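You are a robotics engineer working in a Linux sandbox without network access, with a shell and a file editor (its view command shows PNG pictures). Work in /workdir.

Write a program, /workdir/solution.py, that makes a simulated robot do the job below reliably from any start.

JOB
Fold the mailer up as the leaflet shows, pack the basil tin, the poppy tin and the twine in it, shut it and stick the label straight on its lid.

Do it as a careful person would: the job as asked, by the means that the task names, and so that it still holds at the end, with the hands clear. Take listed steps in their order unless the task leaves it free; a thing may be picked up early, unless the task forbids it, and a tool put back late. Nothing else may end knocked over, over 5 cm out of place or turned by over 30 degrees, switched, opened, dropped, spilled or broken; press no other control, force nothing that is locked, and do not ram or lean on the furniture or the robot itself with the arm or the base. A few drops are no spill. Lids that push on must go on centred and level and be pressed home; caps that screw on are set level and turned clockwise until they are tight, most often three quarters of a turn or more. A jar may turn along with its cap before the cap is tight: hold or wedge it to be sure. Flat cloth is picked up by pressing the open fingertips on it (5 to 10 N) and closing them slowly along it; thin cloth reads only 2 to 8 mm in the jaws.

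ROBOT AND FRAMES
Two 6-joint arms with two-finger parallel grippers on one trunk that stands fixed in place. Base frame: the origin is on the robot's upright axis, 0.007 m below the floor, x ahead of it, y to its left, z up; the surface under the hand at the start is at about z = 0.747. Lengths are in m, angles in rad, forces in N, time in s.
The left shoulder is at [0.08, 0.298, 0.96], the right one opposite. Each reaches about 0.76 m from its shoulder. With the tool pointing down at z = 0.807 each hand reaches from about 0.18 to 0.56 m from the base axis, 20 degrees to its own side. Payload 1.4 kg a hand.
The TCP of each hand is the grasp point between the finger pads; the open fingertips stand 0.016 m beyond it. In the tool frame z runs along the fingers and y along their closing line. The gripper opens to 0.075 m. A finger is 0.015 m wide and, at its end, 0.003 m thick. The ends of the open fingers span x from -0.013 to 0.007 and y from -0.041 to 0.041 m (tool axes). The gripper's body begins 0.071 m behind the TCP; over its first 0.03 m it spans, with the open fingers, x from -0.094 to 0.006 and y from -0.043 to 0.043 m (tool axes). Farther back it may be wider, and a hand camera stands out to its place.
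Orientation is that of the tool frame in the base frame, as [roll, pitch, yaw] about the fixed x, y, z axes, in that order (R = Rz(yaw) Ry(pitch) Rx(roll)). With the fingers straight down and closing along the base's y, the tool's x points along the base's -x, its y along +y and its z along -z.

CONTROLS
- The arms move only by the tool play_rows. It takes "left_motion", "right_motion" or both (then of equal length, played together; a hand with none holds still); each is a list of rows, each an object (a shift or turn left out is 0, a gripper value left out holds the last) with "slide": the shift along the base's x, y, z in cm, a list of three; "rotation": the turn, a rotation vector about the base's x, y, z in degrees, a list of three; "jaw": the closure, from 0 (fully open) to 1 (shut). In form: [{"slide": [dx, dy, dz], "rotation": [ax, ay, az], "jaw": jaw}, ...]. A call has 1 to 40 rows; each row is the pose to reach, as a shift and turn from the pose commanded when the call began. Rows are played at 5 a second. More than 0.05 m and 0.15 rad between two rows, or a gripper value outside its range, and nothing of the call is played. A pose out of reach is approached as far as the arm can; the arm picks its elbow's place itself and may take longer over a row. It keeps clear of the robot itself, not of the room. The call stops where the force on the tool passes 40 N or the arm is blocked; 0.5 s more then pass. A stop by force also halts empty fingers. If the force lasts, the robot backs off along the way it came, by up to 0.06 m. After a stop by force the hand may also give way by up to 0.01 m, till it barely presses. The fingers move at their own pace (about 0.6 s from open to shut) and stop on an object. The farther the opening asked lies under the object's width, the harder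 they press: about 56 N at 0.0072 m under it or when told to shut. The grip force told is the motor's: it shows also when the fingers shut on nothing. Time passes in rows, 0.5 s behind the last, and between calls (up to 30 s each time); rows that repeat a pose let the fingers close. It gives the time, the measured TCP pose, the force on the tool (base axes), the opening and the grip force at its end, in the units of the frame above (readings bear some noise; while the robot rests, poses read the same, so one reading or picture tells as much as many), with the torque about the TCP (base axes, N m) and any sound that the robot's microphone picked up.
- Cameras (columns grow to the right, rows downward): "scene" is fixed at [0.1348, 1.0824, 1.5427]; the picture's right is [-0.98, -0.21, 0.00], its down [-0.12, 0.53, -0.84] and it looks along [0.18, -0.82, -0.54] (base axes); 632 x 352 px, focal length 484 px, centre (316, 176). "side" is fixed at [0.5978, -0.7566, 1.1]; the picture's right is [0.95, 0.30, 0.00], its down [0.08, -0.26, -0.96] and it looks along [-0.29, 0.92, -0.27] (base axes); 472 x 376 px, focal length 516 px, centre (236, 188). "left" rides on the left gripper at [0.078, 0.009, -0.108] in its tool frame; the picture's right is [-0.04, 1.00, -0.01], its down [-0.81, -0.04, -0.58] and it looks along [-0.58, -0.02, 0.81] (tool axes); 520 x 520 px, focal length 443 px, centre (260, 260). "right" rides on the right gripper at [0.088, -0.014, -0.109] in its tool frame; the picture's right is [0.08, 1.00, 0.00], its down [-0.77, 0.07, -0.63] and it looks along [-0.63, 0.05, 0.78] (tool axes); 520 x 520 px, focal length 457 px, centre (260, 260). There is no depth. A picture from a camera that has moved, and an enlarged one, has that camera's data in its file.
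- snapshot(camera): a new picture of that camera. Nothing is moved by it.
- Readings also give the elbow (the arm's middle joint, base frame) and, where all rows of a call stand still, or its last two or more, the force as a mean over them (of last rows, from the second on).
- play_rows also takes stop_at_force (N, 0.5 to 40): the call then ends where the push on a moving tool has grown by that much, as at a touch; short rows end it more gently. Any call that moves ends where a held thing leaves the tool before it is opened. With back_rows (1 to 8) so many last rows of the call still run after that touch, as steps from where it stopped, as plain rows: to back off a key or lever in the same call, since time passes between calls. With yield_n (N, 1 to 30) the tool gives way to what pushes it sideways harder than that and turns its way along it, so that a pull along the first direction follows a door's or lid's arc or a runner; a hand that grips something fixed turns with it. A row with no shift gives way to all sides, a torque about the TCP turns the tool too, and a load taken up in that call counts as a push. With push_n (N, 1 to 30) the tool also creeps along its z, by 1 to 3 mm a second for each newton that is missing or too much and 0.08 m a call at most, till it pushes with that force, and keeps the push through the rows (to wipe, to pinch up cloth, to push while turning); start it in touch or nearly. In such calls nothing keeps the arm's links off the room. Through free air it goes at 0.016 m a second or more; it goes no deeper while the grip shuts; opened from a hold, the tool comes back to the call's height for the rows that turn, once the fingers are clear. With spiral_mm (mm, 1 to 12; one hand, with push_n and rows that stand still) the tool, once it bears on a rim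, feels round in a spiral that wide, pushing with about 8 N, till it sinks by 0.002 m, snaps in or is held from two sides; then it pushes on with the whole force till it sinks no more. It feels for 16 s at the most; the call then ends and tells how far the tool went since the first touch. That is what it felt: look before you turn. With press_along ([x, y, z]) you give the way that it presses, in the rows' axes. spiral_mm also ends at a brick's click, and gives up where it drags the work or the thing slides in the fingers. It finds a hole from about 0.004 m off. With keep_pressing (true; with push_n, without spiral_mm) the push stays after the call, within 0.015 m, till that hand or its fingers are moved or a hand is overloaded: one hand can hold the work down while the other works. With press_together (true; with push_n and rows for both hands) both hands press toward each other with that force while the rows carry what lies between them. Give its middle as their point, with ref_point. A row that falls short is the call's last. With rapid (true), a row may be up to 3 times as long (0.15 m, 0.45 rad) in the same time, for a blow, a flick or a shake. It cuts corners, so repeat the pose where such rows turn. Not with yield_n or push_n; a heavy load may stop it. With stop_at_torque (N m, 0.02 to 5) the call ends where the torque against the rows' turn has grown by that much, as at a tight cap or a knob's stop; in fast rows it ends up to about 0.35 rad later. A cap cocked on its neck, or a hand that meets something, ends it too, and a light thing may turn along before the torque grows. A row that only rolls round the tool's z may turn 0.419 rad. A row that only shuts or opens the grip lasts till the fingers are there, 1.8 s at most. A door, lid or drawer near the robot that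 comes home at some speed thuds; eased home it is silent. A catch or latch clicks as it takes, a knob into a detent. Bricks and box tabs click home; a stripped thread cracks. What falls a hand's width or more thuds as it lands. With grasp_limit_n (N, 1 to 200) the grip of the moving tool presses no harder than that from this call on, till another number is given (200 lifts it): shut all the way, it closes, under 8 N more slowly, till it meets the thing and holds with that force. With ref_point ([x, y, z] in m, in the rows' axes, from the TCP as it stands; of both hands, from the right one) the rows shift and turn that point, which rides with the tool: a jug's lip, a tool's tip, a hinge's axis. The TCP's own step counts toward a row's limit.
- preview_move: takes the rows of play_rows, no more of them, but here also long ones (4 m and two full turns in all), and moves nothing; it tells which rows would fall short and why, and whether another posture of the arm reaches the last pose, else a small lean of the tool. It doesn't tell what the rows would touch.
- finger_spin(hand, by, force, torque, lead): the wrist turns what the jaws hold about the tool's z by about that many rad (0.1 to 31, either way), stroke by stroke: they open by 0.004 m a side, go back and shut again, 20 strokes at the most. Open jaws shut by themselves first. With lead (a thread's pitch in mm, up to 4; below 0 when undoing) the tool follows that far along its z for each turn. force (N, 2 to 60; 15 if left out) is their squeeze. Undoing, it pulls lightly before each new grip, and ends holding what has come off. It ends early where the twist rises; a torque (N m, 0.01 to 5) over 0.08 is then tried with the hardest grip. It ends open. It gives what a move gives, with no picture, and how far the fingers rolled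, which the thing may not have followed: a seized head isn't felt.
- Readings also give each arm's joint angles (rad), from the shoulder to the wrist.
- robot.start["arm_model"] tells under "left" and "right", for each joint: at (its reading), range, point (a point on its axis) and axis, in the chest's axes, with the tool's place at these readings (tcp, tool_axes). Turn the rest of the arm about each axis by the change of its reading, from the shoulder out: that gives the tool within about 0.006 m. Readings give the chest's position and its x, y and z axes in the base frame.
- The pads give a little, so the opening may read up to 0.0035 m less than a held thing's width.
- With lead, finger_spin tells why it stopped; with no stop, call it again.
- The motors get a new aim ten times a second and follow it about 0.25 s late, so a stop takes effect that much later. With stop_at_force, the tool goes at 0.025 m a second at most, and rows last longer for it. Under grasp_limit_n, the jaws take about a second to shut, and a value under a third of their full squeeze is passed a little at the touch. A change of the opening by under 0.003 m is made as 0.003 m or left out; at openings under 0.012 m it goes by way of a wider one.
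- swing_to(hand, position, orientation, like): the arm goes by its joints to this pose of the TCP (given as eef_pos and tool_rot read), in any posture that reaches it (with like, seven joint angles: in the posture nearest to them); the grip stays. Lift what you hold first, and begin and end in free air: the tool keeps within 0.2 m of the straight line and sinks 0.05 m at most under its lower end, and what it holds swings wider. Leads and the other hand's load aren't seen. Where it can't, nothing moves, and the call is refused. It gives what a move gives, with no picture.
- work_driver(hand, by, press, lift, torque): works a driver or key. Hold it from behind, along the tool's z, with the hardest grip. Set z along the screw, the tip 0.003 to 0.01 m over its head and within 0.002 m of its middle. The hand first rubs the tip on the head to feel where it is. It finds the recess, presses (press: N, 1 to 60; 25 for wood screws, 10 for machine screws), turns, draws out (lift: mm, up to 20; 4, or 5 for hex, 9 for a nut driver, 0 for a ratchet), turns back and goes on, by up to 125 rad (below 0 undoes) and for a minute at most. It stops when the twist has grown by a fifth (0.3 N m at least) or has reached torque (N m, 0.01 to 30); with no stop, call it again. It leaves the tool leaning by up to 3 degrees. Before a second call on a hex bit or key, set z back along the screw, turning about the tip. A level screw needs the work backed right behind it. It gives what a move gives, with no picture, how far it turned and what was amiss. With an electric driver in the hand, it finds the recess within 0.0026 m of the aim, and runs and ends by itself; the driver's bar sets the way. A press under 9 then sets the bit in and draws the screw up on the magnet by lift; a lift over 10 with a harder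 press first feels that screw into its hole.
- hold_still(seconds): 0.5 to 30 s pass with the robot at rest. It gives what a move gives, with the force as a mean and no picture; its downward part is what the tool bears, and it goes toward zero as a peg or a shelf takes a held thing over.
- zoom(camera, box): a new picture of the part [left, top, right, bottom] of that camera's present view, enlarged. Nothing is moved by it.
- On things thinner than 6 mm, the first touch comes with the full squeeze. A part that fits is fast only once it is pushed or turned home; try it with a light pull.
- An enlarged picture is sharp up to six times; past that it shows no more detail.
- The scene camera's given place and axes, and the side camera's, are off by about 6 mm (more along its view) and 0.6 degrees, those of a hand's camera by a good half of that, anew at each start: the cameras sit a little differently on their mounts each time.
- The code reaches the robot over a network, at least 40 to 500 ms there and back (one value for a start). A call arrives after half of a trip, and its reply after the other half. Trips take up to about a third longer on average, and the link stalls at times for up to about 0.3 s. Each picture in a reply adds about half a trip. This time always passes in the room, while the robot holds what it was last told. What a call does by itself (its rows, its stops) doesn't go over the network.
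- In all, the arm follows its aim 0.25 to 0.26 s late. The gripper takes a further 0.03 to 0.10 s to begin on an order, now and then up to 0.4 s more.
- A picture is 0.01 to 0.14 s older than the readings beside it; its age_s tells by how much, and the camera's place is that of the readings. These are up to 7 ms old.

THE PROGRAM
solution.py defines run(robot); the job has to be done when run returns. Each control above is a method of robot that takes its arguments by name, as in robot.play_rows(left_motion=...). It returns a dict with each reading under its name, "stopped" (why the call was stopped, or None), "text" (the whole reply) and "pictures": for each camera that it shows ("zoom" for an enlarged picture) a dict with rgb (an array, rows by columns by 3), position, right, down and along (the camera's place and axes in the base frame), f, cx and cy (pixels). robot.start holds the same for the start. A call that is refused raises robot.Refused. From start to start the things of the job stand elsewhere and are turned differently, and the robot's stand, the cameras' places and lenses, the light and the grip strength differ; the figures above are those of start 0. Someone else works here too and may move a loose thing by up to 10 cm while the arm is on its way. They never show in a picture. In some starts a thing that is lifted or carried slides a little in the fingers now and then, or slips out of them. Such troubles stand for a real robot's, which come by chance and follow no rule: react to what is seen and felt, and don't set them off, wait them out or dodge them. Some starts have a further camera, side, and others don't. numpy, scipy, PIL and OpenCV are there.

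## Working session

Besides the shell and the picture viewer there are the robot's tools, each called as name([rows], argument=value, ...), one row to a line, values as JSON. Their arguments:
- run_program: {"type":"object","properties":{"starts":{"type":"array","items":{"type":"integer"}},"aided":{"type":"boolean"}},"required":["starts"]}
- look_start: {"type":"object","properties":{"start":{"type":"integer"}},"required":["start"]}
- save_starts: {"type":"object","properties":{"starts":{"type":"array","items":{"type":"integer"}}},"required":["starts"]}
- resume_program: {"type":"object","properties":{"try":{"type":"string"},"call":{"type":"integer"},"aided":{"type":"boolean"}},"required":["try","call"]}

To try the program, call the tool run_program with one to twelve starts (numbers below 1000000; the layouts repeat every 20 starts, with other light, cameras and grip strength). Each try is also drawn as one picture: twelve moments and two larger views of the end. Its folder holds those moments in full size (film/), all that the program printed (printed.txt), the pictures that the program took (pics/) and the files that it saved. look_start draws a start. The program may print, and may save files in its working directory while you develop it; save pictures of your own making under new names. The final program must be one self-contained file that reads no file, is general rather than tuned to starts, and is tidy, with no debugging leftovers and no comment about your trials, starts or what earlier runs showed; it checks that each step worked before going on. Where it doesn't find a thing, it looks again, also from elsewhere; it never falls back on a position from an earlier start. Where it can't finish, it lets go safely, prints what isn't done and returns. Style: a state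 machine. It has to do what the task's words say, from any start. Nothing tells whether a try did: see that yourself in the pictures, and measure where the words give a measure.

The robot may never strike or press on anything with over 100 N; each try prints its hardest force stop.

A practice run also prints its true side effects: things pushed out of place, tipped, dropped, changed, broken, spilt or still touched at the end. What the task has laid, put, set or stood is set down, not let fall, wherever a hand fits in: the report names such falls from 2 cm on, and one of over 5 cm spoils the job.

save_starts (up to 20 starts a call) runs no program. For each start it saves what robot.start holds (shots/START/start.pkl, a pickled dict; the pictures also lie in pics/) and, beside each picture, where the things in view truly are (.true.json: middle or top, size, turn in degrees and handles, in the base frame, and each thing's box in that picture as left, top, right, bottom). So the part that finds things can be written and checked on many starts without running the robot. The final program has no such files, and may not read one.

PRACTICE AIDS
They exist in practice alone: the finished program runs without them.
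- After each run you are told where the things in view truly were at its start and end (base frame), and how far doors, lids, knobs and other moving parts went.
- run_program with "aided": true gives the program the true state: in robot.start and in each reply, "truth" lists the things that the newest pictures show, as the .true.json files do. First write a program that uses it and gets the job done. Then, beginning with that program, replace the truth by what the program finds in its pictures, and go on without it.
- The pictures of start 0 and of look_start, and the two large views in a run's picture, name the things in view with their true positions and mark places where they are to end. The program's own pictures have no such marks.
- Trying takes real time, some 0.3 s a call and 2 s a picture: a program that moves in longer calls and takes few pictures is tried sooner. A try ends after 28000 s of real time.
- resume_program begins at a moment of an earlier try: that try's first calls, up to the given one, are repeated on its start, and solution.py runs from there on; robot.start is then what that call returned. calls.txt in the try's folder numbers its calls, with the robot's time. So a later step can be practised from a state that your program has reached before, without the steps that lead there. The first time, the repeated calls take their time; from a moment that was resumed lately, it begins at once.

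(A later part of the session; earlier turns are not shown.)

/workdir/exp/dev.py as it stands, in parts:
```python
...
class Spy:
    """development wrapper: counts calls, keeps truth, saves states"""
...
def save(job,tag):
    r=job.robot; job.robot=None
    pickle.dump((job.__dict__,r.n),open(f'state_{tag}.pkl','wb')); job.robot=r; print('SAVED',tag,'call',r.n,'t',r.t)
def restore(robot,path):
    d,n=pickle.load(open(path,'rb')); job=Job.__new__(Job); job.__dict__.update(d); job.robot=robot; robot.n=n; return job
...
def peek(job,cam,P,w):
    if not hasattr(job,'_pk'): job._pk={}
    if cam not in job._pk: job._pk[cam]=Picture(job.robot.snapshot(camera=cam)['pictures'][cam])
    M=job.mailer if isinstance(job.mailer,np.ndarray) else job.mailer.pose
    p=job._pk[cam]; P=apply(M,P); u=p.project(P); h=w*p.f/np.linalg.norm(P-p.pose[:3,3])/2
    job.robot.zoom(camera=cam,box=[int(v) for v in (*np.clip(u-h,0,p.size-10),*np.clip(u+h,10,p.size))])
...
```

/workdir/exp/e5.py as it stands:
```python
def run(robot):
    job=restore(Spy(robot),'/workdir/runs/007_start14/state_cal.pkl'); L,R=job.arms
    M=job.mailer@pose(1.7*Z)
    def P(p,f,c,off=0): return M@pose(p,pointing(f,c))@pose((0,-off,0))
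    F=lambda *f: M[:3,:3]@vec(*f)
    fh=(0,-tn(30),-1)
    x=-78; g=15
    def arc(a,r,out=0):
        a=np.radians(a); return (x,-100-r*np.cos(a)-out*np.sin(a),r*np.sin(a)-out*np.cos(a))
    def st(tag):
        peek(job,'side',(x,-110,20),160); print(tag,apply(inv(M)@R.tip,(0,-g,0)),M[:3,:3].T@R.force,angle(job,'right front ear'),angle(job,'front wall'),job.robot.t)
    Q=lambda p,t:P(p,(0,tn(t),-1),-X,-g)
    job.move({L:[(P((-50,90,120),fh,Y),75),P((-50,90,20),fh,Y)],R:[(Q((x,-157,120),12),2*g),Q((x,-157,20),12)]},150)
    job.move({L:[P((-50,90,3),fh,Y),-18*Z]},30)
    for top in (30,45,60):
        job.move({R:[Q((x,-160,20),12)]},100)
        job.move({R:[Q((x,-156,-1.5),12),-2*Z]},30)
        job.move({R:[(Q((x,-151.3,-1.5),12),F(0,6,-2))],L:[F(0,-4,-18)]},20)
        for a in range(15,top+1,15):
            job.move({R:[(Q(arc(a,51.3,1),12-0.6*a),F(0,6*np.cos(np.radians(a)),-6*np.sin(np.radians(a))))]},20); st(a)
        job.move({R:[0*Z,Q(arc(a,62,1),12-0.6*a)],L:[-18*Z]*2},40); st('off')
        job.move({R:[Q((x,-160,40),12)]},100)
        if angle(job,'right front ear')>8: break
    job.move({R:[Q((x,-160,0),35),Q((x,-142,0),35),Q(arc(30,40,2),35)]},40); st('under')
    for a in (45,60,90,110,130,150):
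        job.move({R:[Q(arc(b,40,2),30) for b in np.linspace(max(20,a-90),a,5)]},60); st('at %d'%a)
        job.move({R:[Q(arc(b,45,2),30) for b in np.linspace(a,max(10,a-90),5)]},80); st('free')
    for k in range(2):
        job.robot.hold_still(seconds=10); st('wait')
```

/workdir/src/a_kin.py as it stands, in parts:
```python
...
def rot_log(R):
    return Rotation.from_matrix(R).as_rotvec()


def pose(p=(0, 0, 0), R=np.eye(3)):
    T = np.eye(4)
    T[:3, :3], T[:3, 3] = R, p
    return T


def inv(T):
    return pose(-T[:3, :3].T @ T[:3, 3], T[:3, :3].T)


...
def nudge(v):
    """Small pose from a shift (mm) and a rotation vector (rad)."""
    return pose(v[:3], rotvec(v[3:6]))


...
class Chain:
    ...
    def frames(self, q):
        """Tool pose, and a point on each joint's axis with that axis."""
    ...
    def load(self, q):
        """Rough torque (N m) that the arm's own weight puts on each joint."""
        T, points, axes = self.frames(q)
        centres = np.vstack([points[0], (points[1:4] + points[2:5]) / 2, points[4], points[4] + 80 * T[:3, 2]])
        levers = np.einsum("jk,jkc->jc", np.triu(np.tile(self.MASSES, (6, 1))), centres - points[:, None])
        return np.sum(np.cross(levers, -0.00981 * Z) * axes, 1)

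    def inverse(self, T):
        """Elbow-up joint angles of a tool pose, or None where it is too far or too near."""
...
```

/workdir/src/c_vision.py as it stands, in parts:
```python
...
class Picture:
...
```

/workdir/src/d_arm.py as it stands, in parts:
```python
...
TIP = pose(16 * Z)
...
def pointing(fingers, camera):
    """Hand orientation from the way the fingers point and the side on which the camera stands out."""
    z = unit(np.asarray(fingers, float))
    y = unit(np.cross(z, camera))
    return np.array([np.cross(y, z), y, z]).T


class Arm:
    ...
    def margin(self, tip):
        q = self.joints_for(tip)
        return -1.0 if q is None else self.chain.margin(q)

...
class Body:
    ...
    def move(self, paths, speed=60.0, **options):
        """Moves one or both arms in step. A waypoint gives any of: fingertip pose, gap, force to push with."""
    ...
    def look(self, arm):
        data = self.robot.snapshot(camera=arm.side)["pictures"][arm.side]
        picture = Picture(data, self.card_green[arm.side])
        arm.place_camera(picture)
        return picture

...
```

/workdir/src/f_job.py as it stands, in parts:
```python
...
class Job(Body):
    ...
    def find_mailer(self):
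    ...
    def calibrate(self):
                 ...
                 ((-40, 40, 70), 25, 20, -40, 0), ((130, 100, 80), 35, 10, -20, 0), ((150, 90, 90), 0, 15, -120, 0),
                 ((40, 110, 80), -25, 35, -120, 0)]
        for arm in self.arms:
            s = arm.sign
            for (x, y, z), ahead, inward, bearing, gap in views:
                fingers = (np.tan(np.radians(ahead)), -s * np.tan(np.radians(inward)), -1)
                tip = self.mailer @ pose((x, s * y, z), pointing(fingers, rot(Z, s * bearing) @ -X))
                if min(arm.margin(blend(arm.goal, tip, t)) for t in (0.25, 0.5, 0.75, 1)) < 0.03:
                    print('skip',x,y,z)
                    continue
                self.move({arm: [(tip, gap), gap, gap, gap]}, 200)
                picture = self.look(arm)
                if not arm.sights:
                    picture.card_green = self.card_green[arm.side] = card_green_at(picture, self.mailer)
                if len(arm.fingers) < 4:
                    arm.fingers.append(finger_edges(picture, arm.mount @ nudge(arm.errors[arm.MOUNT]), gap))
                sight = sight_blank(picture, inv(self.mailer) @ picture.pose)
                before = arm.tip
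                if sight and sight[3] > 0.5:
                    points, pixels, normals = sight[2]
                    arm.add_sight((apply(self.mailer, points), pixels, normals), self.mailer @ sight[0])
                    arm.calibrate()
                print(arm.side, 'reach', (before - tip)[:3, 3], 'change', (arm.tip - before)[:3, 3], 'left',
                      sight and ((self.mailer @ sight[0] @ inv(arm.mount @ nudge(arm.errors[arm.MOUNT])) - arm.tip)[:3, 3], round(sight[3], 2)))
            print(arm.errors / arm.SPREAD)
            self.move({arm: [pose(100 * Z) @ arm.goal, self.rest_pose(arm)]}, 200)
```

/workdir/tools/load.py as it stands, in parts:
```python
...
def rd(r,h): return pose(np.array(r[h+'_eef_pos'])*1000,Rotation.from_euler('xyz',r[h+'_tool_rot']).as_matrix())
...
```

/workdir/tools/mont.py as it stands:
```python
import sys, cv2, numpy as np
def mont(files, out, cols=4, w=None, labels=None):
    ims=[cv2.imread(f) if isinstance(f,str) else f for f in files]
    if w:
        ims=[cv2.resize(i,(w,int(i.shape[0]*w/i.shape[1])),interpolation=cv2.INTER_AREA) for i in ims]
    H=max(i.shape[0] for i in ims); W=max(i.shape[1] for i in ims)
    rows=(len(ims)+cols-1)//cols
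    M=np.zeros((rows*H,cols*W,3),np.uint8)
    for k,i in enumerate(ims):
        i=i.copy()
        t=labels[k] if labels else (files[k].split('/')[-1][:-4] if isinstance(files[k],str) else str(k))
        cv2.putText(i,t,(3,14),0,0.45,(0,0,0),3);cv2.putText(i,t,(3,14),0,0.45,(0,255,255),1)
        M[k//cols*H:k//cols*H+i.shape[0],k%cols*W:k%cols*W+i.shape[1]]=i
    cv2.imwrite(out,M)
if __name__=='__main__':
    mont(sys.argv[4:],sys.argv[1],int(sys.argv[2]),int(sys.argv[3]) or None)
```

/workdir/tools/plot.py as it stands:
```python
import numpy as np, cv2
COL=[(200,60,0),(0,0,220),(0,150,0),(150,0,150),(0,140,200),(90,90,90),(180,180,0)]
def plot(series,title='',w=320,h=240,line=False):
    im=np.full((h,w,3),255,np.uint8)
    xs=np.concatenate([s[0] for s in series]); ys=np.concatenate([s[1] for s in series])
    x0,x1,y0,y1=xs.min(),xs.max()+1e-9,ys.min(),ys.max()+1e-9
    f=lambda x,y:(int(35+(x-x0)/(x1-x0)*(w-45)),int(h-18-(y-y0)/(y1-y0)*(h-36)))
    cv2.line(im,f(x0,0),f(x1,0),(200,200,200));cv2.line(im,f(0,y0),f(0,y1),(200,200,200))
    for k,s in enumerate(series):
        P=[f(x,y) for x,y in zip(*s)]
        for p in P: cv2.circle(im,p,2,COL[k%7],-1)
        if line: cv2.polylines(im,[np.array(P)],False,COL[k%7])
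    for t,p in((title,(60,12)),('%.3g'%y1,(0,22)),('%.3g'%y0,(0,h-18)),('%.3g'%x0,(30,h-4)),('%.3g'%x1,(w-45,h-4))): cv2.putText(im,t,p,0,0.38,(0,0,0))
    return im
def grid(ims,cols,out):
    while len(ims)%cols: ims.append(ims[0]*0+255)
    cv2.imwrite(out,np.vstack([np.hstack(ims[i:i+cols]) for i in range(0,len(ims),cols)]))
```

View /workdir/v/a.png

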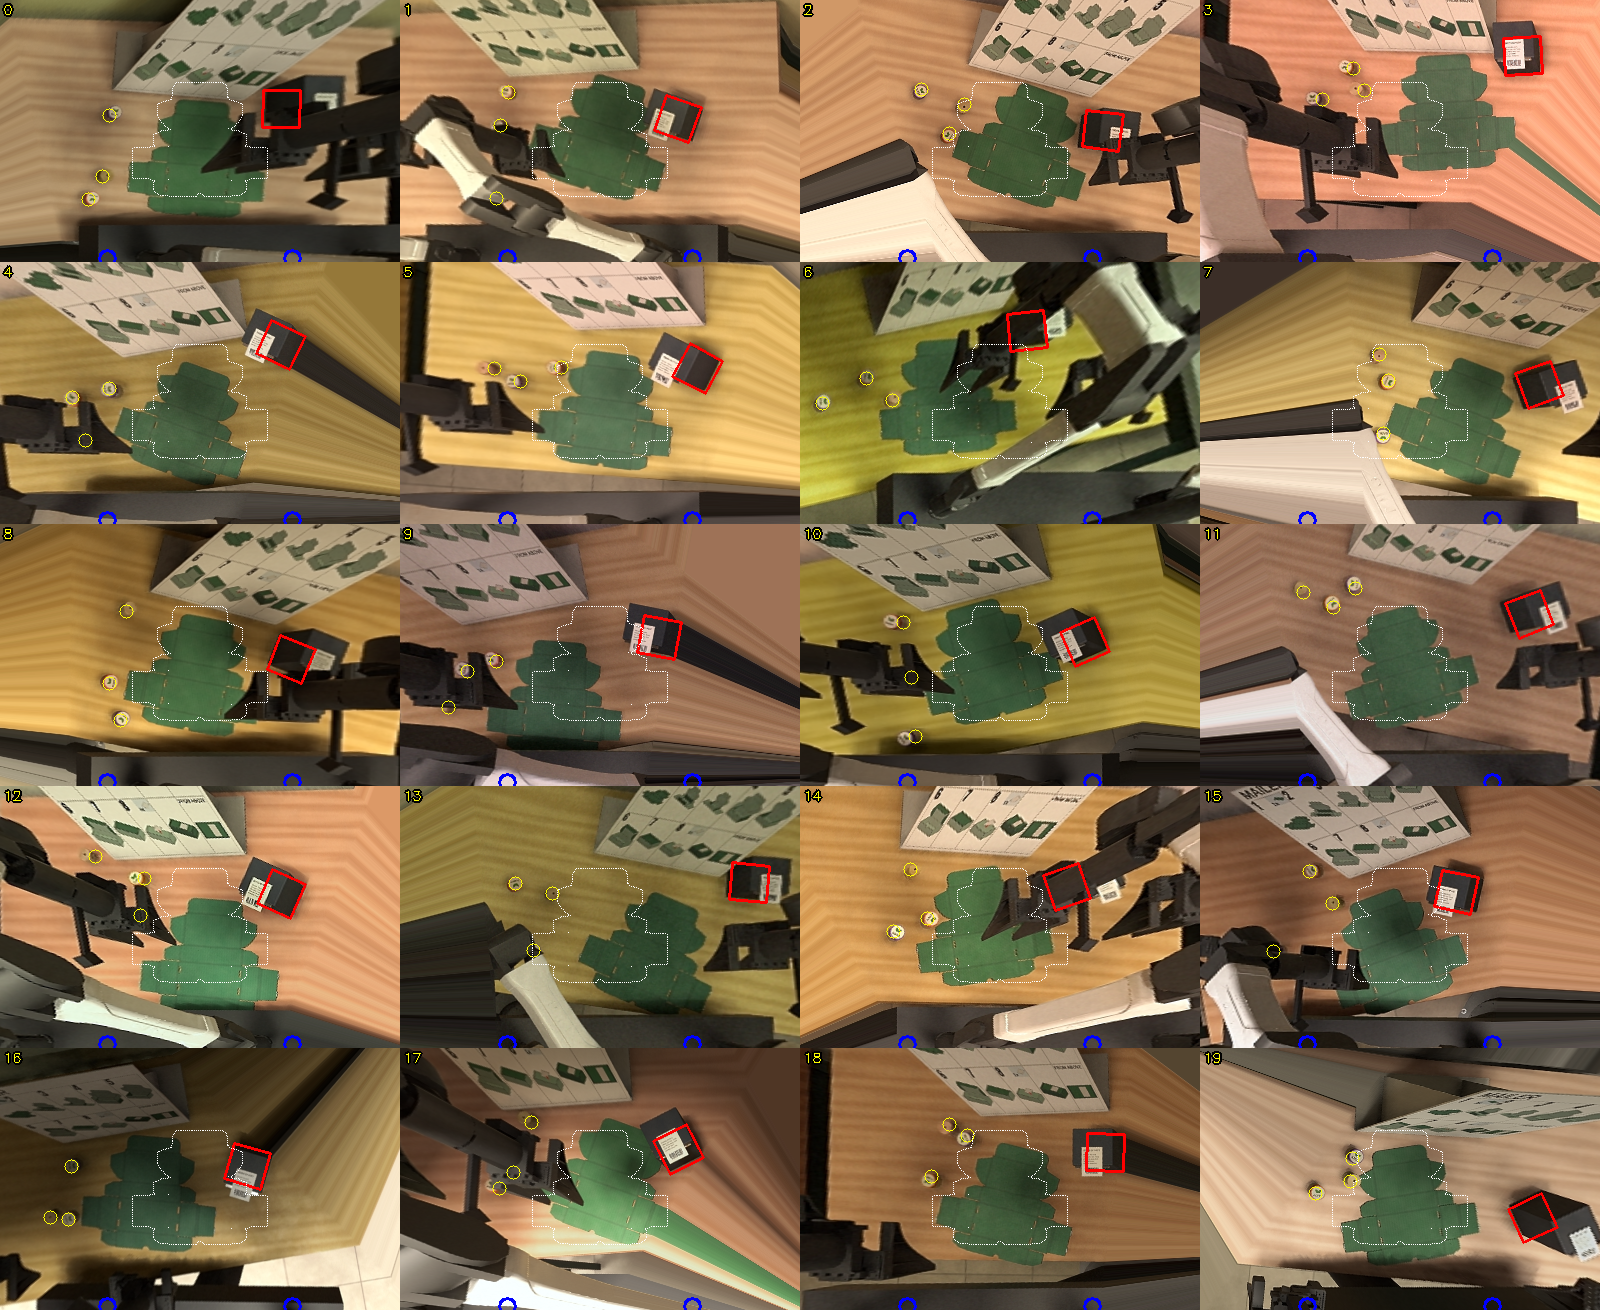

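```bash
cd /workdir && python3 - <<'E'
s=open('exp/e5.py').read()
s=s.replace("job=restore(Spy(robot),'/workdir/runs/007_start14/state_cal.pkl');","job=Job(Spy(robot)); job.find_mailer(); job.calibrate(); save(job,'cal');")
s=s.replace("peek(job,'side',(x,-110,20),160)","job.look(R)").replace("for top in (30,45,60)","for top in (45,45)").replace("(45,60,90,110,130,150)","(100,150,172)").replace("range(2)","range(0)").replace("a-90","a-110")
open('exp/e5.py','w').write(s)
s=open('src/f_job.py').read()
a=s.index("                print(arm.side, 'reach'"); b=s.index("            self.move({arm: [pose(100")
s=s[:a]+"                print(sight and (((self.mailer @ sight[0] @ inv(arm.mount @ nudge(arm.errors[arm.MOUNT])) - arm.tip)[:3, 3] ** 2).sum() ** .5).round(1), end=' ')\n"+s[b:]
s=s.replace("print('skip',x,y,z)","print('skip', end=' ')")
open('src/f_job.py','w').write(s)
E
./mk e5
```

```text
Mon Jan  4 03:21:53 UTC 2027
```

run_program(starts=[1,5,11,18], aided=true)

```text
start 1: the program ran to its end; ended at 119 s after 78 calls; force stops 0; side effects: post mailer is still touched; post mailer front is still touched; picture: runs/017_start1/film.png
truly, at the start (base frame, m): mailer middle [0.393, 0.017, 0.745], turned -107.0 degrees; basil tin middle [0.491, 0.324, 0.753], turned 137.0 degrees; mailer inside top [0.397, 0.015, 0.746], turned -107.0 degrees; poppy tin middle [0.601, 0.297, 0.753], turned -107.0 degrees; twine middle [0.254, 0.337, 0.753], turned 67.0 degrees; label middle [0.474, -0.239, 0.818], turned -109.0 degrees; mailer right front ear middle [0.28, -0.078, 0.745], turned to -0.0 degrees (shut 90.0, open 0.0); mailer left front ear middle [0.353, 0.158, 0.745], turned to -0.0 degrees (shut 90.0, open 0.0); mailer right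 outer wall middle [0.354, -0.109, 0.745], turned to -0.0 degrees (shut 90.0, open 0.0); mailer front wall middle [0.315, 0.041, 0.745], turned to -0.0 degrees (shut 90.0, open 0.0); mailer right wall top middle [0.345, -0.138, 0.745], turned to 0.0 degrees (shut 90.0, open 0.0); mailer left inner wall middle [0.45, 0.2, 0.745], turned to 0.0 degrees (shut 90.0, open 0.0); mailer right inner wall middle [0.336, -0.167, 0.745], turned to 0.0 degrees (shut 90.0, open 0.0); mailer left wall top middle [0.441, 0.171, 0.745], turned to 0.0 degrees (shut 90.0, open 0.0); mailer left outer wall middle [0.432, 0.142, 0.745], turned to -0.0 degrees (shut 90.0, open 0.0); mailer right back ear middle [0.433, -0.125, 0.745], turned to 0.0 degrees (shut 90.0, open 0.0)
truly, at the end (base frame, m): mailer middle [0.393, 0.016, 0.745], turned -107.0 degrees; basil tin middle [0.491, 0.324, 0.753], turned 137.0 degrees; mailer inside top [0.397, 0.015, 0.746], turned -107.0 degrees; poppy tin middle [0.601, 0.297, 0.753], turned -107.0 degrees; twine middle [0.254, 0.337, 0.753], turned 67.0 degrees; label middle [0.474, -0.239, 0.818], turned -109.0 degrees; mailer left front ear middle [0.353, 0.158, 0.745], turned to 0.0 degrees (shut 90.0, open 0.0); mailer left outer wall middle [0.432, 0.141, 0.745], turned to 0.0 degrees (shut 90.0, open 0.0); mailer right front ear middle [0.281, -0.076, 0.754], turned to 23.5 degrees (shut 90.0, open 0.0); mailer left wall top middle [0.441, 0.171, 0.745], turned to -0.0 degrees (shut 90.0, open 0.0); mailer front wall middle [0.315, 0.04, 0.745], turned to -0.0 degrees (shut 90.0, open 0.0); mailer right wall top middle [0.345, -0.138, 0.745], turned to -0.0 degrees (shut 90.0, open 0.0); mailer right outer wall middle [0.354, -0.109, 0.745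], turned to -0.0 degrees (shut 90.0, open 0.0); mailer left inner wall middle [0.45, 0.2, 0.745], turned to -0.0 degrees (shut 90.0, open 0.0); mailer right inner wall middle [0.336, -0.167, 0.745], turned to -0.0 degrees (shut 90.0, open 0.0); mailer left back ear middle [0.506, 0.111, 0.745], turned to 0.0 degrees (shut 90.0, open 0.0)
truly, parts that move: mailer right front ear turns from 90 (shut) to 0 (open) degrees: -0 at the start, -0 to 51.5 on the way, 23.5 at the end; mailer left front ear turns from 90 (shut) to 0 (open) degrees: -0 at the start, -0 to -0 on the way, 0 at the end; mailer right outer wall turns from 90 (shut) to 0 (open) degrees: -0 at the start, -0 to -0 on the way, -0 at the end; mailer front wall turns from 90 (shut) to 0 (open) degrees: -0 at the start, -0 to -0 on the way, -0 at the end; mailer right wall top turns from 90 (shut) to 0 (open) degrees: 0 at the start, 0 to 0 on the way, -0 at the end; mailer left inner wall turns from 90 (shut) to 0 (open) degrees: 0 at the start, 0 to 0 on the way, -0 at the end; mailer right inner wall turns from 90 (shut) to 0 (open) degrees: 0 at the start, 0 to 0 on the way, -0 at the end; mailer left wall top turns from 90 (shut) to 0 (open) degrees: 0 at the start, 0 to 0 on the way, -0 at the end
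scene 0.2973899841308594 0.5852417302798982 230 [ 3.2  2.9 10.   0.  -0.   0.5  0.5  0.   0.  -0. ] 0.24221030313999933
skip 0.8 1.2 2.3 2.6 0.5 0.8 1.9 skip skip skip 0.5 1.0 1.8 3.0 0.6 0.7 4.5 1.4 1.0 SAVED cal call 38 t 69.8
15 [ -76.6 -149.1   10.5] [-1.9 -7.7  0.8] 13.1 -0.0 84.7
30 [ -76.5 -144.5   21.9] [-1.9 -8.3  2.4] 26.4 -0.0 86.2
45 [-67.  -99.6  25.3] [-1.7 -3.6 -0.4] 7.1 -0.0 87.7
off [ -78.1 -144.4   42.3] [ 0.3  3.2 -1.5] 7.1 -0.0 89.6
15 [ -76.3 -147.1   11.9] [-1.8 -8.7  1.7] 22.4 -0.0 97.5
30 [ -76.6 -142.1   22.4] [-1.7 -8.8  2.1] 36.2 -0.0 99.1
45 [ -76.9 -134.    32.1] [-1.7 -6.9  3.1] 51.5 -0.0 100.7
off [ -76.6 -143.7   42.9] [ 2.1  3.4 -1.4] 23.5 -0.0 102.5
  [65] ["right hand out of reach, approached as far as the arm can: row 6 (row 6: the arm would meet the robot's body; short by 0.008 m and 0.087 rad)"]
under [ -79.7 -163.6    7.1] [-1.   0.2  1.7] 23.5 -0.0 106.0
  [67] ["right hand out of reach, approached as far as the arm can: row 1 (row 1: the arm would meet the robot's body; short by 0.021 m and 0.122 rad)"]
at 100 [ -79.1 -161.4    8.7] [-0.4  0.4  1.2] 23.5 -0.0 106.9
  [69] ["right hand out of reach, approached as far as the arm can: row 5 (row 5: the arm would meet the robot's body; short by 0.004 m and 0.0 rad)"]
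free [ -83.1 -192.8   10.1] [ 0.7  0.8 -0.9] 23.5 -0.0 108.5
at 150 [ -78.2 -112.6   32. ] [-0.9 -2.6  1.8] 23.5 -0.0 111.2
free [ -78.7 -182.1   38.6] [-0.9  0.8  2.3] 23.5 -0.0 113.7
at 172 [ -78.1 -107.4   17.1] [-0.5 -1.9  1.5] 23.5 -0.0 116.4
free [ -74.4 -164.5   53.2] [ 1.7  2.3 -1.8] 23.5 -0.0 118.8

start 5: the program ran to its end; ended at 144 s after 84 calls; force stops 0; side effects: post mailer is still touched; post mailer front is still touched; picture: runs/017_start5/film.png
truly, at the start (base frame, m): mailer middle [0.347, -0.016, 0.74], turned -98.0 degrees; basil tin middle [0.513, 0.257, 0.747], turned -92.0 degrees; mailer inside top [0.351, -0.017, 0.741], turned -98.0 degrees; poppy tin middle [0.556, 0.124, 0.747], turned -176.0 degrees; twine middle [0.555, 0.344, 0.748], turned -14.0 degrees; label middle [0.518, -0.299, 0.813], turned -118.0 degrees; mailer right outer wall middle [0.329, -0.146, 0.74], turned to -0.0 degrees (shut 90.0, open 0.0); mailer right front ear middle [0.251, -0.128, 0.74], turned to -0.0 degrees (shut 90.0, open 0.0); mailer right wall top middle [0.325, -0.177, 0.74], turned to 0.0 degrees (shut 90.0, open 0.0); mailer front wall middle [0.267, -0.005, 0.74], turned to -0.0 degrees (shut 90.0, open 0.0); mailer right back ear middle [0.409, -0.15, 0.74], turned to 0.0 degrees (shut 90.0, open 0.0); mailer right inner wall middle [0.32, -0.207, 0.74], turned to 0.0 degrees (shut 90.0, open 0.0); mailer back wall middle [0.428, -0.028, 0.74], turned to -0.0 degrees (shut 90.0, open 0.0); mailer right lid wing middle [0.492, -0.15, 0.74], turned to 0.0 degrees (shut 90.0, open 0.0); mailer lid middle [0.507, -0.039, 0.74], turned to -0.0 degrees (shut 90.0, open 0.0); mailer left outer wall middle [0.365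, 0.113, 0.74], turned to -0.0 degrees (shut 90.0, open 0.0)
truly, at the end (base frame, m): mailer middle [0.347, -0.017, 0.74], turned -98.0 degrees; basil tin middle [0.513, 0.257, 0.747], turned -92.0 degrees; mailer inside top [0.351, -0.017, 0.741], turned -98.0 degrees; poppy tin middle [0.556, 0.124, 0.747], turned -176.0 degrees; twine middle [0.555, 0.344, 0.748], turned -14.0 degrees; label middle [0.518, -0.299, 0.813], turned -118.0 degrees; mailer left front ear middle [0.285, 0.117, 0.74], turned to 0.0 degrees (shut 90.0, open 0.0); mailer left outer wall middle [0.366, 0.113, 0.74], turned to 0.0 degrees (shut 90.0, open 0.0); mailer right front ear middle [0.251, -0.128, 0.74], turned to 0.0 degrees (shut 90.0, open 0.0); mailer left wall top middle [0.37, 0.143, 0.74], turned to -0.0 degrees (shut 90.0, open 0.0); mailer front wall middle [0.267, -0.006, 0.74], turned to -0.0 degrees (shut 90.0, open 0.0); mailer right wall top middle [0.325, -0.177, 0.74], turned to 0.0 degrees (shut 90.0, open 0.0); mailer right outer wall middle [0.329, -0.147, 0.74], turned to -0.0 degrees (shut 90.0, open 0.0); mailer left inner wall middle [0.374, 0.173, 0.74], turned to -0.0 degrees (shut 90.0, open 0.0); mailer right inner wall middle [0.32, -0.207, 0.74], turned to 0.0 degrees (shut 90.0, open 0.0); mailer left back ear middle [0.444, 0.094, 0.74], turned to 0.0 degrees (shut 90.0, open 0.0)
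truly, parts that move: mailer right outer wall turns from 90 (shut) to 0 (open) degrees: -0 at the start, -0 to -0 on the way, -0 at the end; mailer right front ear turns from 90 (shut) to 0 (open) degrees: -0 at the start, -0 to -0 on the way, 0 at the end; mailer right wall top turns from 90 (shut) to 0 (open) degrees: 0 at the start, 0 to 0 on the way, 0 at the end; mailer front wall turns from 90 (shut) to 0 (open) degrees: -0 at the start, -0 to -0 on the way, -0 at the end; mailer right back ear turns from 90 (shut) to 0 (open) degrees: 0 at the start, 0 to 0 on the way, 0 at the end; mailer right inner wall turns from 90 (shut) to 0 (open) degrees: 0 at the start, 0 to 0 on the way, 0 at the end; mailer back wall turns from 90 (shut) to 0 (open) degrees: -0 at the start, -0 to -0 on the way, -0 at the end; mailer right lid wing turns from 90 (shut) to 0 (open) degrees: 0 at the start, 0 to 0 on the way, 0 at the end
scene 0.23917393386363983 0.8571428571428571 228 [-6.7 17.   1.3 -0.   0.1  0.1 -0.   0.  -0.   0. ] 0.2228367090341553
skip 0.7 0.6 2.4 1.6 0.7 1.2 2.5 1.5 0.5 1.3 1.8 0.5 2.1 2.2 0.8 1.2 3.7 1.6 2.0 SAVED cal call 44 t 88.8
  [48] ["right hand out of reach, approached as far as the arm can: row 5 (row 5: the arm would meet the robot's body; short by 0.004 m and 0.0 rad)"]
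15 [ -60.4 -109.5   22.8] [-1.3 -2.8  0.9] -0.0 0.0 104.6
30 [ -62.5 -104.7   29.2] [-1.8 -3.1  1.1] -0.0 0.0 106.4
45 [-63.8 -97.7  31.2] [-1.8 -3.2 -0.1] -0.0 0.0 108.2
off [ -77.5 -138.4   48.6] [ 1.5  2.4 -1.1] -0.0 -0.0 110.4
15 [ -60.4 -108.9   21.9] [-2.1 -2.1  0.6] 0.0 -0.0 119.1
30 [ -61.1 -104.5   27.2] [-2.1 -2.3  0.8] 0.0 -0.0 120.9
45 [-64.4 -98.8  31.6] [-1.5 -2.5  0.6] 0.0 -0.0 122.8
off [ -77.7 -140.2   47.4] [ 2.6  3.5 -1.5] 0.0 -0.0 125.1
  [71] ["right hand out of reach, approached as far as the arm can: row 5 (row 5: the arm would meet the robot's body; short by 0.004 m and 0.035 rad)"]
under [ -81.6 -160.1   14.8] [0.1 0.9 2.1] 0.0 -0.0 128.8
  [73] ["right hand out of reach, approached as far as the arm can: row 1 (row 1: the arm would meet the robot's body; short by 0.017 m and 0.105 rad)"]
at 100 [ -81.2 -158.9   13.9] [ 0.9 -0.2  2.4] 0.0 -0.0 130.0
  [75] ["right hand out of reach, approached as far as the arm can: row 5 (row 5: the arm would meet the robot's body; short by 0.01 m and 0.0 rad)"]
free [ -91.8 -191.7   10.3] [-0.3  0.5  2.4] 0.0 -0.0 132.0
at 150 [ -95.1 -111.4   29.5] [-1.1 -1.4  0.6] 0.0 -0.0 135.0
free [ -95.6 -182.3   33.8] [-0.4  0.7  2.3] 0.0 -0.0 137.8
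at 172 [ -95.7 -105.2   14.2] [-1.4 -0.8  1.3] 0.0 -0.0 140.8
free [ -83.5 -164.9   48.1] [ 0.8  2.  -2.1] 0.0 -0.0 143.7

start 11: the program crashed; ended at 88 s after 39 calls; force stops 0; side effects: none; picture: runs/017_start11/film.png
truly, at the start (base frame, m): mailer middle [0.361, -0.058, 0.743], turned -74.0 degrees; basil tin middle [0.692, 0.145, 0.751], turned -6.0 degrees; mailer inside top [0.365, -0.057, 0.744], turned -74.0 degrees; poppy tin middle [0.63, 0.215, 0.751], turned 133.0 degrees; twine middle [0.678, 0.315, 0.751], turned 63.0 degrees; label middle [0.569, -0.436, 0.816], turned -69.0 degrees; mailer right outer wall middle [0.398, -0.184, 0.743], turned to -0.0 degrees (shut 90.0, open 0.0); mailer right front ear middle [0.319, -0.2, 0.743], turned to -0.0 degrees (shut 90.0, open 0.0); mailer right wall top middle [0.406, -0.214, 0.743], turned to 0.0 degrees (shut 90.0, open 0.0); mailer right inner wall middle [0.415, -0.243, 0.743], turned to 0.0 degrees (shut 90.0, open 0.0); mailer front wall middle [0.283, -0.081, 0.743], turned to -0.0 degrees (shut 90.0, open 0.0); mailer right back ear middle [0.472, -0.154, 0.743], turned to 0.0 degrees (shut 90.0, open 0.0); mailer back wall middle [0.439, -0.035, 0.743], turned to -0.0 degrees (shut 90.0, open 0.0); mailer right lid wing middle [0.548, -0.12, 0.743], turned to 0.0 degrees (shut 90.0, open 0.0); mailer lid middle [0.516, -0.013, 0.743], turned to -0.0 degrees (shut 90.0, open 0.0); mailer left front ear middle [0.249, 0.037, 0.743], turned to -0.0 degrees (shut 90.0, open 0.0)
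truly, at the end (base frame, m): mailer middle [0.361, -0.058, 0.743], turned -74.0 degrees; basil tin middle [0.692, 0.145, 0.751], turned -6.0 degrees; mailer inside top [0.365, -0.057, 0.744], turned -74.0 degrees; poppy tin middle [0.63, 0.215, 0.751], turned 133.0 degrees; twine middle [0.678, 0.315, 0.751], turned 63.0 degrees; label middle [0.569, -0.436, 0.816], turned -69.0 degrees; mailer right lid wing middle [0.548, -0.12, 0.743], turned to 0.0 degrees (shut 90.0, open 0.0); mailer right back ear middle [0.472, -0.154, 0.743], turned to 0.0 degrees (shut 90.0, open 0.0); mailer lid middle [0.516, -0.013, 0.743], turned to -0.0 degrees (shut 90.0, open 0.0); mailer back wall middle [0.439, -0.035, 0.743], turned to -0.0 degrees (shut 90.0, open 0.0); mailer tuck flap middle [0.589, 0.009, 0.743], turned to -0.0 degrees (shut 90.0, open 0.0); mailer right outer wall middle [0.398, -0.184, 0.743], turned to -0.0 degrees (shut 90.0, open 0.0); mailer right wall top middle [0.406, -0.214, 0.743], turned to 0.0 degrees (shut 90.0, open 0.0); mailer right inner wall middle [0.415, -0.243, 0.743], turned to 0.0 degrees (shut 90.0, open 0.0); mailer left lid wing middle [0.485, 0.095, 0.743], turned to 0.0 degrees (shut 90.0, open 0.0); mailer left back ear middle [0.403, 0.083, 0.743], turned to 0.0 degrees (shut 90.0, open 0.0)
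truly, parts that move: mailer right outer wall turns from 90 (shut) to 0 (open) degrees: -0 at the start, -0 to -0 on the way, -0 at the end; mailer right front ear turns from 90 (shut) to 0 (open) degrees: -0 at the start, -0 to -0 on the way, -0 at the end; mailer right wall top turns from 90 (shut) to 0 (open) degrees: 0 at the start, 0 to 0 on the way, 0 at the end; mailer right inner wall turns from 90 (shut) to 0 (open) degrees: 0 at the start, 0 to 0 on the way, 0 at the end; mailer front wall turns from 90 (shut) to 0 (open) degrees: -0 at the start, -0 to -0 on the way, -0 at the end; mailer right back ear turns from 90 (shut) to 0 (open) degrees: 0 at the start, 0 to 0 on the way, 0 at the end; mailer back wall turns from 90 (shut) to 0 (open) degrees: -0 at the start, -0 to -0 on the way, -0 at the end; mailer right lid wing turns from 90 (shut) to 0 (open) degrees: 0 at the start, 0 to 0 on the way, 0 at the end
scene 0.4801345467567444 0.8164383561643835 298 [ -6.7 -25.1   2.8   0.   -0.    0.3   0.    0.    0.   -0. ] 0.22764477550316475
skip 0.3 0.8 1.6 3.3 0.5 0.9 2.7 1.3 1.0 skip 0.7 0.3 2.7 2.4 0.5 1.6 1.3 1.3 skip Traceback (most recent call last):
  File "<frozen runpy>", line 203, in _run_module_as_main
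  File "<frozen runpy>", line 88, in _run_code
  File "solution.py", line 742, in run
    job=Job(Spy(robot)); job.find_mailer(); job.calibrate(); save(job,'cal'); L,R=job.arms
                                            ~~~~~~~~~~~~~^^
  File "solution.py", line 687, in calibrate
    self.move({arm: [pose(100 * Z) @ arm.goal, self.rest_pose(arm)]}, 200)
    ~~~~~~~~~^^^^^^^^^^^^^^^^^^^^^^^^^^^^^^^^^^^^^^^^^^^^^^^^^^^^^^^^^^^^^
  File "solution.py", line 589, in move
    raise Trouble(f"the {arm.side} arm can't reach {T[:3, 3].round()} {q}")
<run_path>.Trouble: the right arm can't reach [ 539. -109.  935.] None

start 18: the program crashed; ended at 34 s after 20 calls; force stops 0; side effects: none; picture: runs/017_start18/film.png
truly, at the start (base frame, m): mailer middle [0.336, -0.006, 0.745], turned -105.0 degrees; basil tin middle [0.616, 0.107, 0.752], turned 25.0 degrees; mailer inside top [0.34, -0.007, 0.746], turned -105.0 degrees; poppy tin middle [0.483, 0.222, 0.752], turned 69.0 degrees; twine middle [0.652, 0.163, 0.753], turned -14.0 degrees; label middle [0.52, -0.342, 0.819], turned -91.0 degrees; mailer left front ear middle [0.29, 0.133, 0.745], turned to -0.0 degrees (shut 90.0, open 0.0); mailer left outer wall middle [0.369, 0.12, 0.745], turned to -0.0 degrees (shut 90.0, open 0.0); mailer left wall top middle [0.377, 0.15, 0.745], turned to 0.0 degrees (shut 90.0, open 0.0); mailer left inner wall middle [0.385, 0.179, 0.745], turned to 0.0 degrees (shut 90.0, open 0.0); mailer front wall middle [0.257, 0.014, 0.745], turned to -0.0 degrees (shut 90.0, open 0.0); mailer right front ear middle [0.227, -0.105, 0.745], turned to -0.0 degrees (shut 90.0, open 0.0); mailer left back ear middle [0.445, 0.093, 0.745], turned to 0.0 degrees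 (shut 90.0, open 0.0); mailer right outer wall middle [0.302, -0.133, 0.745], turned to -0.0 degrees (shut 90.0, open 0.0); mailer right wall top middle [0.295, -0.163, 0.745], turned to 0.0 degrees (shut 90.0, open 0.0); mailer right inner wall middle [0.287, -0.192, 0.745], turned to 0.0 degrees (shut 90.0, open 0.0)
truly, at the end (base frame, m): mailer middle [0.336, -0.006, 0.745], turned -105.0 degrees; basil tin middle [0.616, 0.107, 0.752], turned 25.0 degrees; mailer inside top [0.34, -0.007, 0.746], turned -105.0 degrees; poppy tin middle [0.483, 0.222, 0.752], turned 69.0 degrees; twine middle [0.652, 0.163, 0.753], turned -14.0 degrees; label middle [0.52, -0.342, 0.819], turned -91.0 degrees; mailer left lid wing middle [0.521, 0.06, 0.745], turned to 0.0 degrees (shut 90.0, open 0.0); mailer left back ear middle [0.445, 0.093, 0.745], turned to 0.0 degrees (shut 90.0, open 0.0); mailer lid middle [0.492, -0.048, 0.745], turned to -0.0 degrees (shut 90.0, open 0.0); mailer back wall middle [0.415, -0.027, 0.745], turned to -0.0 degrees (shut 90.0, open 0.0); mailer tuck flap middle [0.566, -0.067, 0.745], turned to -0.0 degrees (shut 90.0, open 0.0); mailer left outer wall middle [0.369, 0.12, 0.745], turned to -0.0 degrees (shut 90.0, open 0.0); mailer left wall top middle [0.377, 0.15, 0.745], turned to 0.0 degrees (shut 90.0, open 0.0); mailer left inner wall middle [0.385, 0.179, 0.745], turned to 0.0 degrees (shut 90.0, open 0.0); mailer right lid wing middle [0.464, -0.156, 0.745], turned to 0.0 degrees (shut 90.0, open 0.0); mailer right back ear middle [0.382, -0.146, 0.745], turned to 0.0 degrees (shut 90.0, open 0.0)
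truly, parts that move: mailer left front ear turns from 90 (shut) to 0 (open) degrees: -0 at the start, -0 to -0 on the way, -0 at the end; mailer left outer wall turns from 90 (shut) to 0 (open) degrees: -0 at the start, -0 to -0 on the way, -0 at the end; mailer left wall top turns from 90 (shut) to 0 (open) degrees: 0 at the start, 0 to 0 on the way, 0 at the end; mailer left inner wall turns from 90 (shut) to 0 (open) degrees: 0 at the start, 0 to 0 on the way, 0 at the end; mailer front wall turns from 90 (shut) to 0 (open) degrees: -0 at the start, -0 to -0 on the way, -0 at the end; mailer right front ear turns from 90 (shut) to 0 (open) degrees: -0 at the start, -0 to -0 on the way, -0 at the end; mailer left back ear turns from 90 (shut) to 0 (open) degrees: 0 at the start, 0 to 0 on the way, 0 at the end; mailer right outer wall turns from 90 (shut) to 0 (open) degrees: -0 at the start, -0 to -0 on the way, -0 at the end
scene 0.3851635158061981 0.916 229 [ 6.7  7.  -1.1  0.  -0.  -0.  -0.1  0.   0.  -0. ] 0.1764967792360235
skip 1.2 0.8 2.2 2.4 0.7 0.4 1.6 1.0 skip Traceback (most recent call last):
  File "<frozen runpy>", line 203, in _run_module_as_main
  File "<frozen runpy>", line 88, in _run_code
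  File "solution.py", line 742, in run
    job=Job(Spy(robot)); job.find_mailer(); job.calibrate(); save(job,'cal'); L,R=job.arms
                                            ~~~~~~~~~~~~~^^
  File "solution.py", line 687, in calibrate
    self.move({arm: [pose(100 * Z) @ arm.goal, self.rest_pose(arm)]}, 200)
    ~~~~~~~~~^^^^^^^^^^^^^^^^^^^^^^^^^^^^^^^^^^^^^^^^^^^^^^^^^^^^^^^^^^^^^
  File "solution.py", line 589, in move
    raise Trouble(f"the {arm.side} arm can't reach {T[:3, 3].round()} {q}")
<run_path>.Trouble: the left arm can't reach [500.  53. 930.] [-0.5  1.2  0.3  1.7  0.3  1.9]
```

```bash
cd /workdir && cat > exp/e6.py <<'E'
def run(robot):
    job=restore(Spy(robot),'/workdir/runs/007_start14/state_cal.pkl'); L,R=job.arms
    def ok(T,show=False):
        T=T@inv(TIP); rows=[]
        for U in (pose((120,0,60))@T,T):
            rows.append({"slide": ((U[:3, 3] - R.aim[:3, 3]) / 10).tolist(),"rotation": np.degrees(rot_log(U[:3, :3] @ R.aim[:3, :3].T)).tolist()})
        r=robot.preview_move(right_motion=rows)
        if show: print(r)
        return 'body' not in r['text']
    job.move({R:[pose((330,-200,900),pointing(-Z,-X))]},200)
    ok(pose((200,-200,750),pointing(-Z,-X)),True)
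    for name,f,c in (('down',-Z,-X),('in35',(0,.7,-1),-X),('B',-Z,-Y),('Bahead30',(.58,0,-1),-Y),('Bahead60',(1.73,0,-1),-Y),('Aahead30',(.58,0,-1),-X)):
        for y,z in ((0,745),(-120,745),(-250,745),(-120,800),(-120,860)):
            lo,hi=100,420
            for k in range(6):
                m=(lo+hi)/2
                if ok(pose((m,y,z),pointing(f,c))): hi=m
                else: lo=m
            T=pose((hi,y,z),pointing(f,c)); q=R.chain.inverse(T@inv(TIP)); P=R.chain.frames(q)[1]
            print(name,(hi,y,z),'cam',(T@R.mount)[:3,3].round(),'centre',P[4].round(),'wrist',P[3].round(),'m%.2f'%R.chain.margin(q))
E
./mk e6
```

```text
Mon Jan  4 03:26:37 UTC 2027
```

resume_program(try="007_start14", call=40)

```text
start 14: the program ran to its end; ended at 92 s after 182 calls; force stops 0; side effects: none; picture: runs/018_start14/film.png
truly, at the start (base frame, m): mailer middle [0.384, 0.048, 0.733], turned -81.0 degrees; basil tin middle [0.427, 0.345, 0.74], turned -116.0 degrees; mailer inside top [0.388, 0.049, 0.734], turned -81.0 degrees; poppy tin middle [0.471, 0.236, 0.74], turned 139.0 degrees; twine middle [0.628, 0.292, 0.741], turned 84.0 degrees; label middle [0.534, -0.232, 0.806], turned -71.0 degrees; mailer right front ear middle [0.324, -0.086, 0.733], turned to -0.0 degrees (shut 90.0, open 0.0); mailer left inner wall middle [0.354, 0.238, 0.733], turned to 0.0 degrees (shut 90.0, open 0.0); mailer left wall top middle [0.358, 0.208, 0.733], turned to 0.0 degrees (shut 90.0, open 0.0); mailer left outer wall middle [0.363, 0.177, 0.733], turned to -0.0 degrees (shut 90.0, open 0.0); mailer right outer wall middle [0.404, -0.081, 0.733], turned to -0.0 degrees (shut 90.0, open 0.0); mailer left front ear middle [0.285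, 0.158, 0.733], turned to -0.0 degrees (shut 90.0, open 0.0); mailer front wall middle [0.303, 0.035, 0.733], turned to 0.0 degrees (shut 90.0, open 0.0); mailer right wall top middle [0.409, -0.112, 0.733], turned to 0.0 degrees (shut 90.0, open 0.0); mailer right inner wall middle [0.413, -0.142, 0.733], turned to 0.0 degrees (shut 90.0, open 0.0); mailer left back ear middle [0.444, 0.183, 0.733], turned to 0.0 degrees (shut 90.0, open 0.0)
truly, at the end (base frame, m): mailer middle [0.384, 0.048, 0.733], turned -81.0 degrees; basil tin middle [0.427, 0.345, 0.74], turned -116.0 degrees; mailer inside top [0.388, 0.049, 0.734], turned -81.0 degrees; poppy tin middle [0.471, 0.236, 0.74], turned 139.0 degrees; twine middle [0.628, 0.292, 0.741], turned 84.0 degrees; label middle [0.534, -0.232, 0.806], turned -71.0 degrees; mailer right inner wall middle [0.413, -0.142, 0.733], turned to 0.0 degrees (shut 90.0, open 0.0); mailer right front ear middle [0.324, -0.086, 0.733], turned to -0.0 degrees (shut 90.0, open 0.0); mailer right wall top middle [0.409, -0.112, 0.733], turned to 0.0 degrees (shut 90.0, open 0.0); mailer right outer wall middle [0.404, -0.081, 0.733], turned to -0.0 degrees (shut 90.0, open 0.0); mailer right back ear middle [0.482, -0.061, 0.733], turned to 0.0 degrees (shut 90.0, open 0.0); label feeder middle [0.572, -0.219, 0.769], turned -71.0 degrees; mailer front wall middle [0.303, 0.035, 0.733], turned to 0.0 degrees (shut 90.0, open 0.0); mailer right lid wing middle [0.561, -0.037, 0.733], turned to 0.0 degrees (shut 90.0, open 0.0); mailer back wall middle [0.464, 0.061, 0.733], turned to -0.0 degrees (shut 90.0, open 0.0); mailer left inner wall middle [0.354, 0.238, 0.733], turned to 0.0 degrees (shut 90.0, open 0.0)
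truly, parts that move: mailer right front ear turns from 90 (shut) to 0 (open) degrees: -0 at the start, -0 to -0 on the way, -0 at the end; mailer left inner wall turns from 90 (shut) to 0 (open) degrees: 0 at the start, 0 to 0 on the way, 0 at the end; mailer left wall top turns from 90 (shut) to 0 (open) degrees: 0 at the start, 0 to 0 on the way, 0 at the end; mailer left outer wall turns from 90 (shut) to 0 (open) degrees: -0 at the start, -0 to -0 on the way, -0 at the end; mailer right outer wall turns from 90 (shut) to 0 (open) degrees: -0 at the start, -0 to -0 on the way, -0 at the end; mailer left front ear turns from 90 (shut) to 0 (open) degrees: -0 at the start, -0 to -0 on the way, -0 at the end; mailer front wall turns from 90 (shut) to 0 (open) degrees: 0 at the start, 0 to 0 on the way, 0 at the end; mailer right wall top turns from 90 (shut) to 0 (open) degrees: 0 at the start, 0 to 0 on the way, 0 at the end
9.] centre [ 309. -225.  894.] wrist [ 295. -229.  967.] m0.58
in35 (265.0, -250, 745) cam [ 182. -332.  839.] centre [ 309. -355.  894.] wrist [ 320. -357.  968.] m0.67
in35 (170.0, -120, 800) cam [  87. -202.  894.] centre [ 214. -225.  949.] wrist [ 194. -234. 1020.] m0.23
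in35 (110.0, -120, 860) cam [  27. -202.  954.] centre [ 154. -225. 1009.] wrist [ 131. -243. 1077.] m0.21
B (205.0, 0, 745) cam [218. -83. 870.] centre [205.  44. 927.] wrist [ 205.   44. 1001.] m0.92
B (205.0, -120, 745) cam [ 218. -203.  870.] centre [205. -76. 927.] wrist [ 205.  -76. 1001.] m0.68
B (205.0, -250, 745) cam [ 218. -333.  870.] centre [ 205. -206.  927.] wrist [ 205. -206. 1001.] m0.29
B (180.0, -120, 800) cam [ 193. -203.  925.] centre [180. -76. 982.] wrist [ 180.  -76. 1056.] m0.70
B (105.0, -120, 860) cam [ 118. -203.  985.] centre [ 105.  -76. 1042.] wrist [ 105.  -76. 1116.] m0.64
Bahead30 (260.0, 0, 745) cam [209. -83. 860.] centre [169.  44. 903.] wrist [165.  32. 976.] m1.04
Bahead30 (260.0, -120, 745) cam [ 209. -203.  860.] centre [169. -76. 903.] wrist [161. -92. 974.] m0.51
Bahead30 (260.0, -250, 745) cam [ 209. -333.  860.] centre [ 169. -206.  903.] wrist [ 146. -225.  970.] m0.04
Bahead30 (245.0, -120, 800) cam [ 194. -203.  915.] centre [154. -76. 958.] wrist [ 147.  -91. 1030.] m0.54
Bahead30 (115.0, -120, 860) cam [  64. -203.  975.] centre [  24.  -76. 1018.] wrist [  22.  -69. 1091.] m0.67
Bahead60 (355.0, 0, 745) cam [254. -83. 819.] centre [197.  44. 836.] wrist [182.   7. 899.] m0.60
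Bahead60 (385.0, -120, 745) cam [ 284. -203.  819.] centre [227. -76. 836.] wrist [ 195. -119.  888.] m0.54
Bahead60 (140.0, -250, 745) cam [  39. -333.  819.] centre [ -18. -206.  836.] wrist [ -53. -164.  886.] m0.36
Bahead60 (315.0, -120, 800) cam [ 214. -203.  874.] centre [157. -76. 891.] wrist [ 140. -115.  952.] m0.39
Bahead60 (180.0, -120, 860) cam [  79. -203.  934.] centre [ 22. -76. 951.] wrist [  19.  -56. 1022.] m0.51
Aahead30 (320.0, 0, 745) cam [185. -13. 811.] centre [267.   0. 925.] wrist [253. -19. 995.] m1.02
Aahead30 (320.0, -120, 745) cam [ 185. -133.  811.] centre [ 267. -120.  925.] wrist [ 244. -139.  993.] m0.58
Aahead30 (320.0, -250, 745) cam [ 185. -263.  811.] centre [ 267. -250.  925.] wrist [ 231. -259.  989.] m0.30
Aahead30 (205.0, -120, 800) cam [  70. -133.  866.] centre [ 152. -120.  980.] wrist [ 143. -137. 1051.] m0.41
Aahead30 (170.0, -120, 860) cam [  35. -133.  926.] centre [ 117. -120. 1040.] wrist [ 113. -132. 1113.] m0.54
```

```bash
cd /workdir && head -9 runs/018_start14/printed.txt | cut -c1-700; python3 - <<'E'
exec(open('/workdir/tools/load.py').read())
# camera mounts over the starts
for s in range(0,20,2):
    st=pickle.load(open(f'shots/{s}/start.pkl','rb'))
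    print(s,*[(inv(rd(st,h)@TIP)@Picture(st['pictures'][h]).told)[:3,3].round() for h in('left','right')], (Picture(st['pictures']['scene']).told[:3,3]).round(), 'side' in st['pictures'], np.round(st['arm_model']['left']['point'][0],3), st['chest position'])
E
```

```text
{'stopped': None, 'text': 'every row is in reach', 'every row is in reach': '', 'pictures': {}}
down (170.0, 0, 745) cam [ 87. -13. 870.] centre [214.  -0. 927.] wrist [ 214.   -0. 1001.] m0.96
down (170.0, -120, 745) cam [  87. -133.  870.] centre [ 214. -120.  927.] wrist [ 214. -120. 1001.] m0.55
down (205.0, -250, 745) cam [ 122. -263.  870.] centre [ 249. -250.  927.] wrist [ 249. -250. 1001.] m0.38
down (170.0, -120, 800) cam [  87. -133.  925.] centre [ 214. -120.  982.] wrist [ 214. -120. 1056.] m0.63
down (105.0, -120, 860) cam [  22. -133.  985.] centre [ 149. -120. 1042.] wrist [ 149. -120. 1116.] m0.63
in35 (265.0, 0, 745) cam [182. -82. 839.] centre [ 309. -105.  894.] wrist [ 286. -123.  962.] m0.76
in35 (265.0, -120, 745) cam [ 182. -202.  839.] centre [ 309. -225.  894.] wrist [ 295. -229.  967.] m0.58
in35 (265.0, -250, 745) cam [ 182. -332.  839.] centre [ 309. -355.  894.] wrist [ 320. -357.  968.] m0.67
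0 [  79.    9. -124.] [  88.  -13. -126.] [ 135. 1082. 1543.] True [ 0.06  0.3  -0.04] [0.0, 0.0, 0.9599]
2 [  83.    8. -122.] [  87.   -2. -126.] [ 253.  561. 1641.] True [ 0.06  0.3  -0.04] [-0.0, 0.0, 0.96]
4 [  82.    2. -124.] [  88.  -10. -125.] [ 234. -703. 1407.] True [ 0.06  0.3  -0.04] [0.0, 0.0, 0.9601]
6 [  77.   12. -121.] [  86.   -2. -124.] [-348. 1280. 1899.] True [ 0.06  0.3  -0.04] [0.0002, 0.0, 0.96]
8 [  85.   11. -124.] [  81.  -12. -125.] [ 334. 1002. 1630.] True [ 0.06  0.3  -0.04] [0.0, 0.0001, 0.9599]
10 [  78.    9. -123.] [  78.   -9. -124.] [  206. -1043.  1591.] True [ 0.06  0.3  -0.04] [-0.0001, 0.0, 0.9599]
12 [  84.    6. -126.] [  83.   -7. -127.] [  18. -891. 1596.] True [ 0.06  0.3  -0.04] [0.0001, -0.0001, 0.96]
14 [  78.    9. -121.] [  84.  -14. -125.] [   7.  975. 1544.] True [ 0.06  0.3  -0.04] [-0.0, 0.0001, 0.96]
16 [  78.   13. -123.] [  86.  -11. -123.] [ 732. -276. 1553.] True [ 0.06  0.3  -0.04] [0.0, -0.0001, 0.96]
18 [  78.    6. -120.] [  90.   -6. -128.] [ 340. -729. 1444.] True [ 0.06  0.3  -0.04] [0.0, -0.0, 0.96]
```

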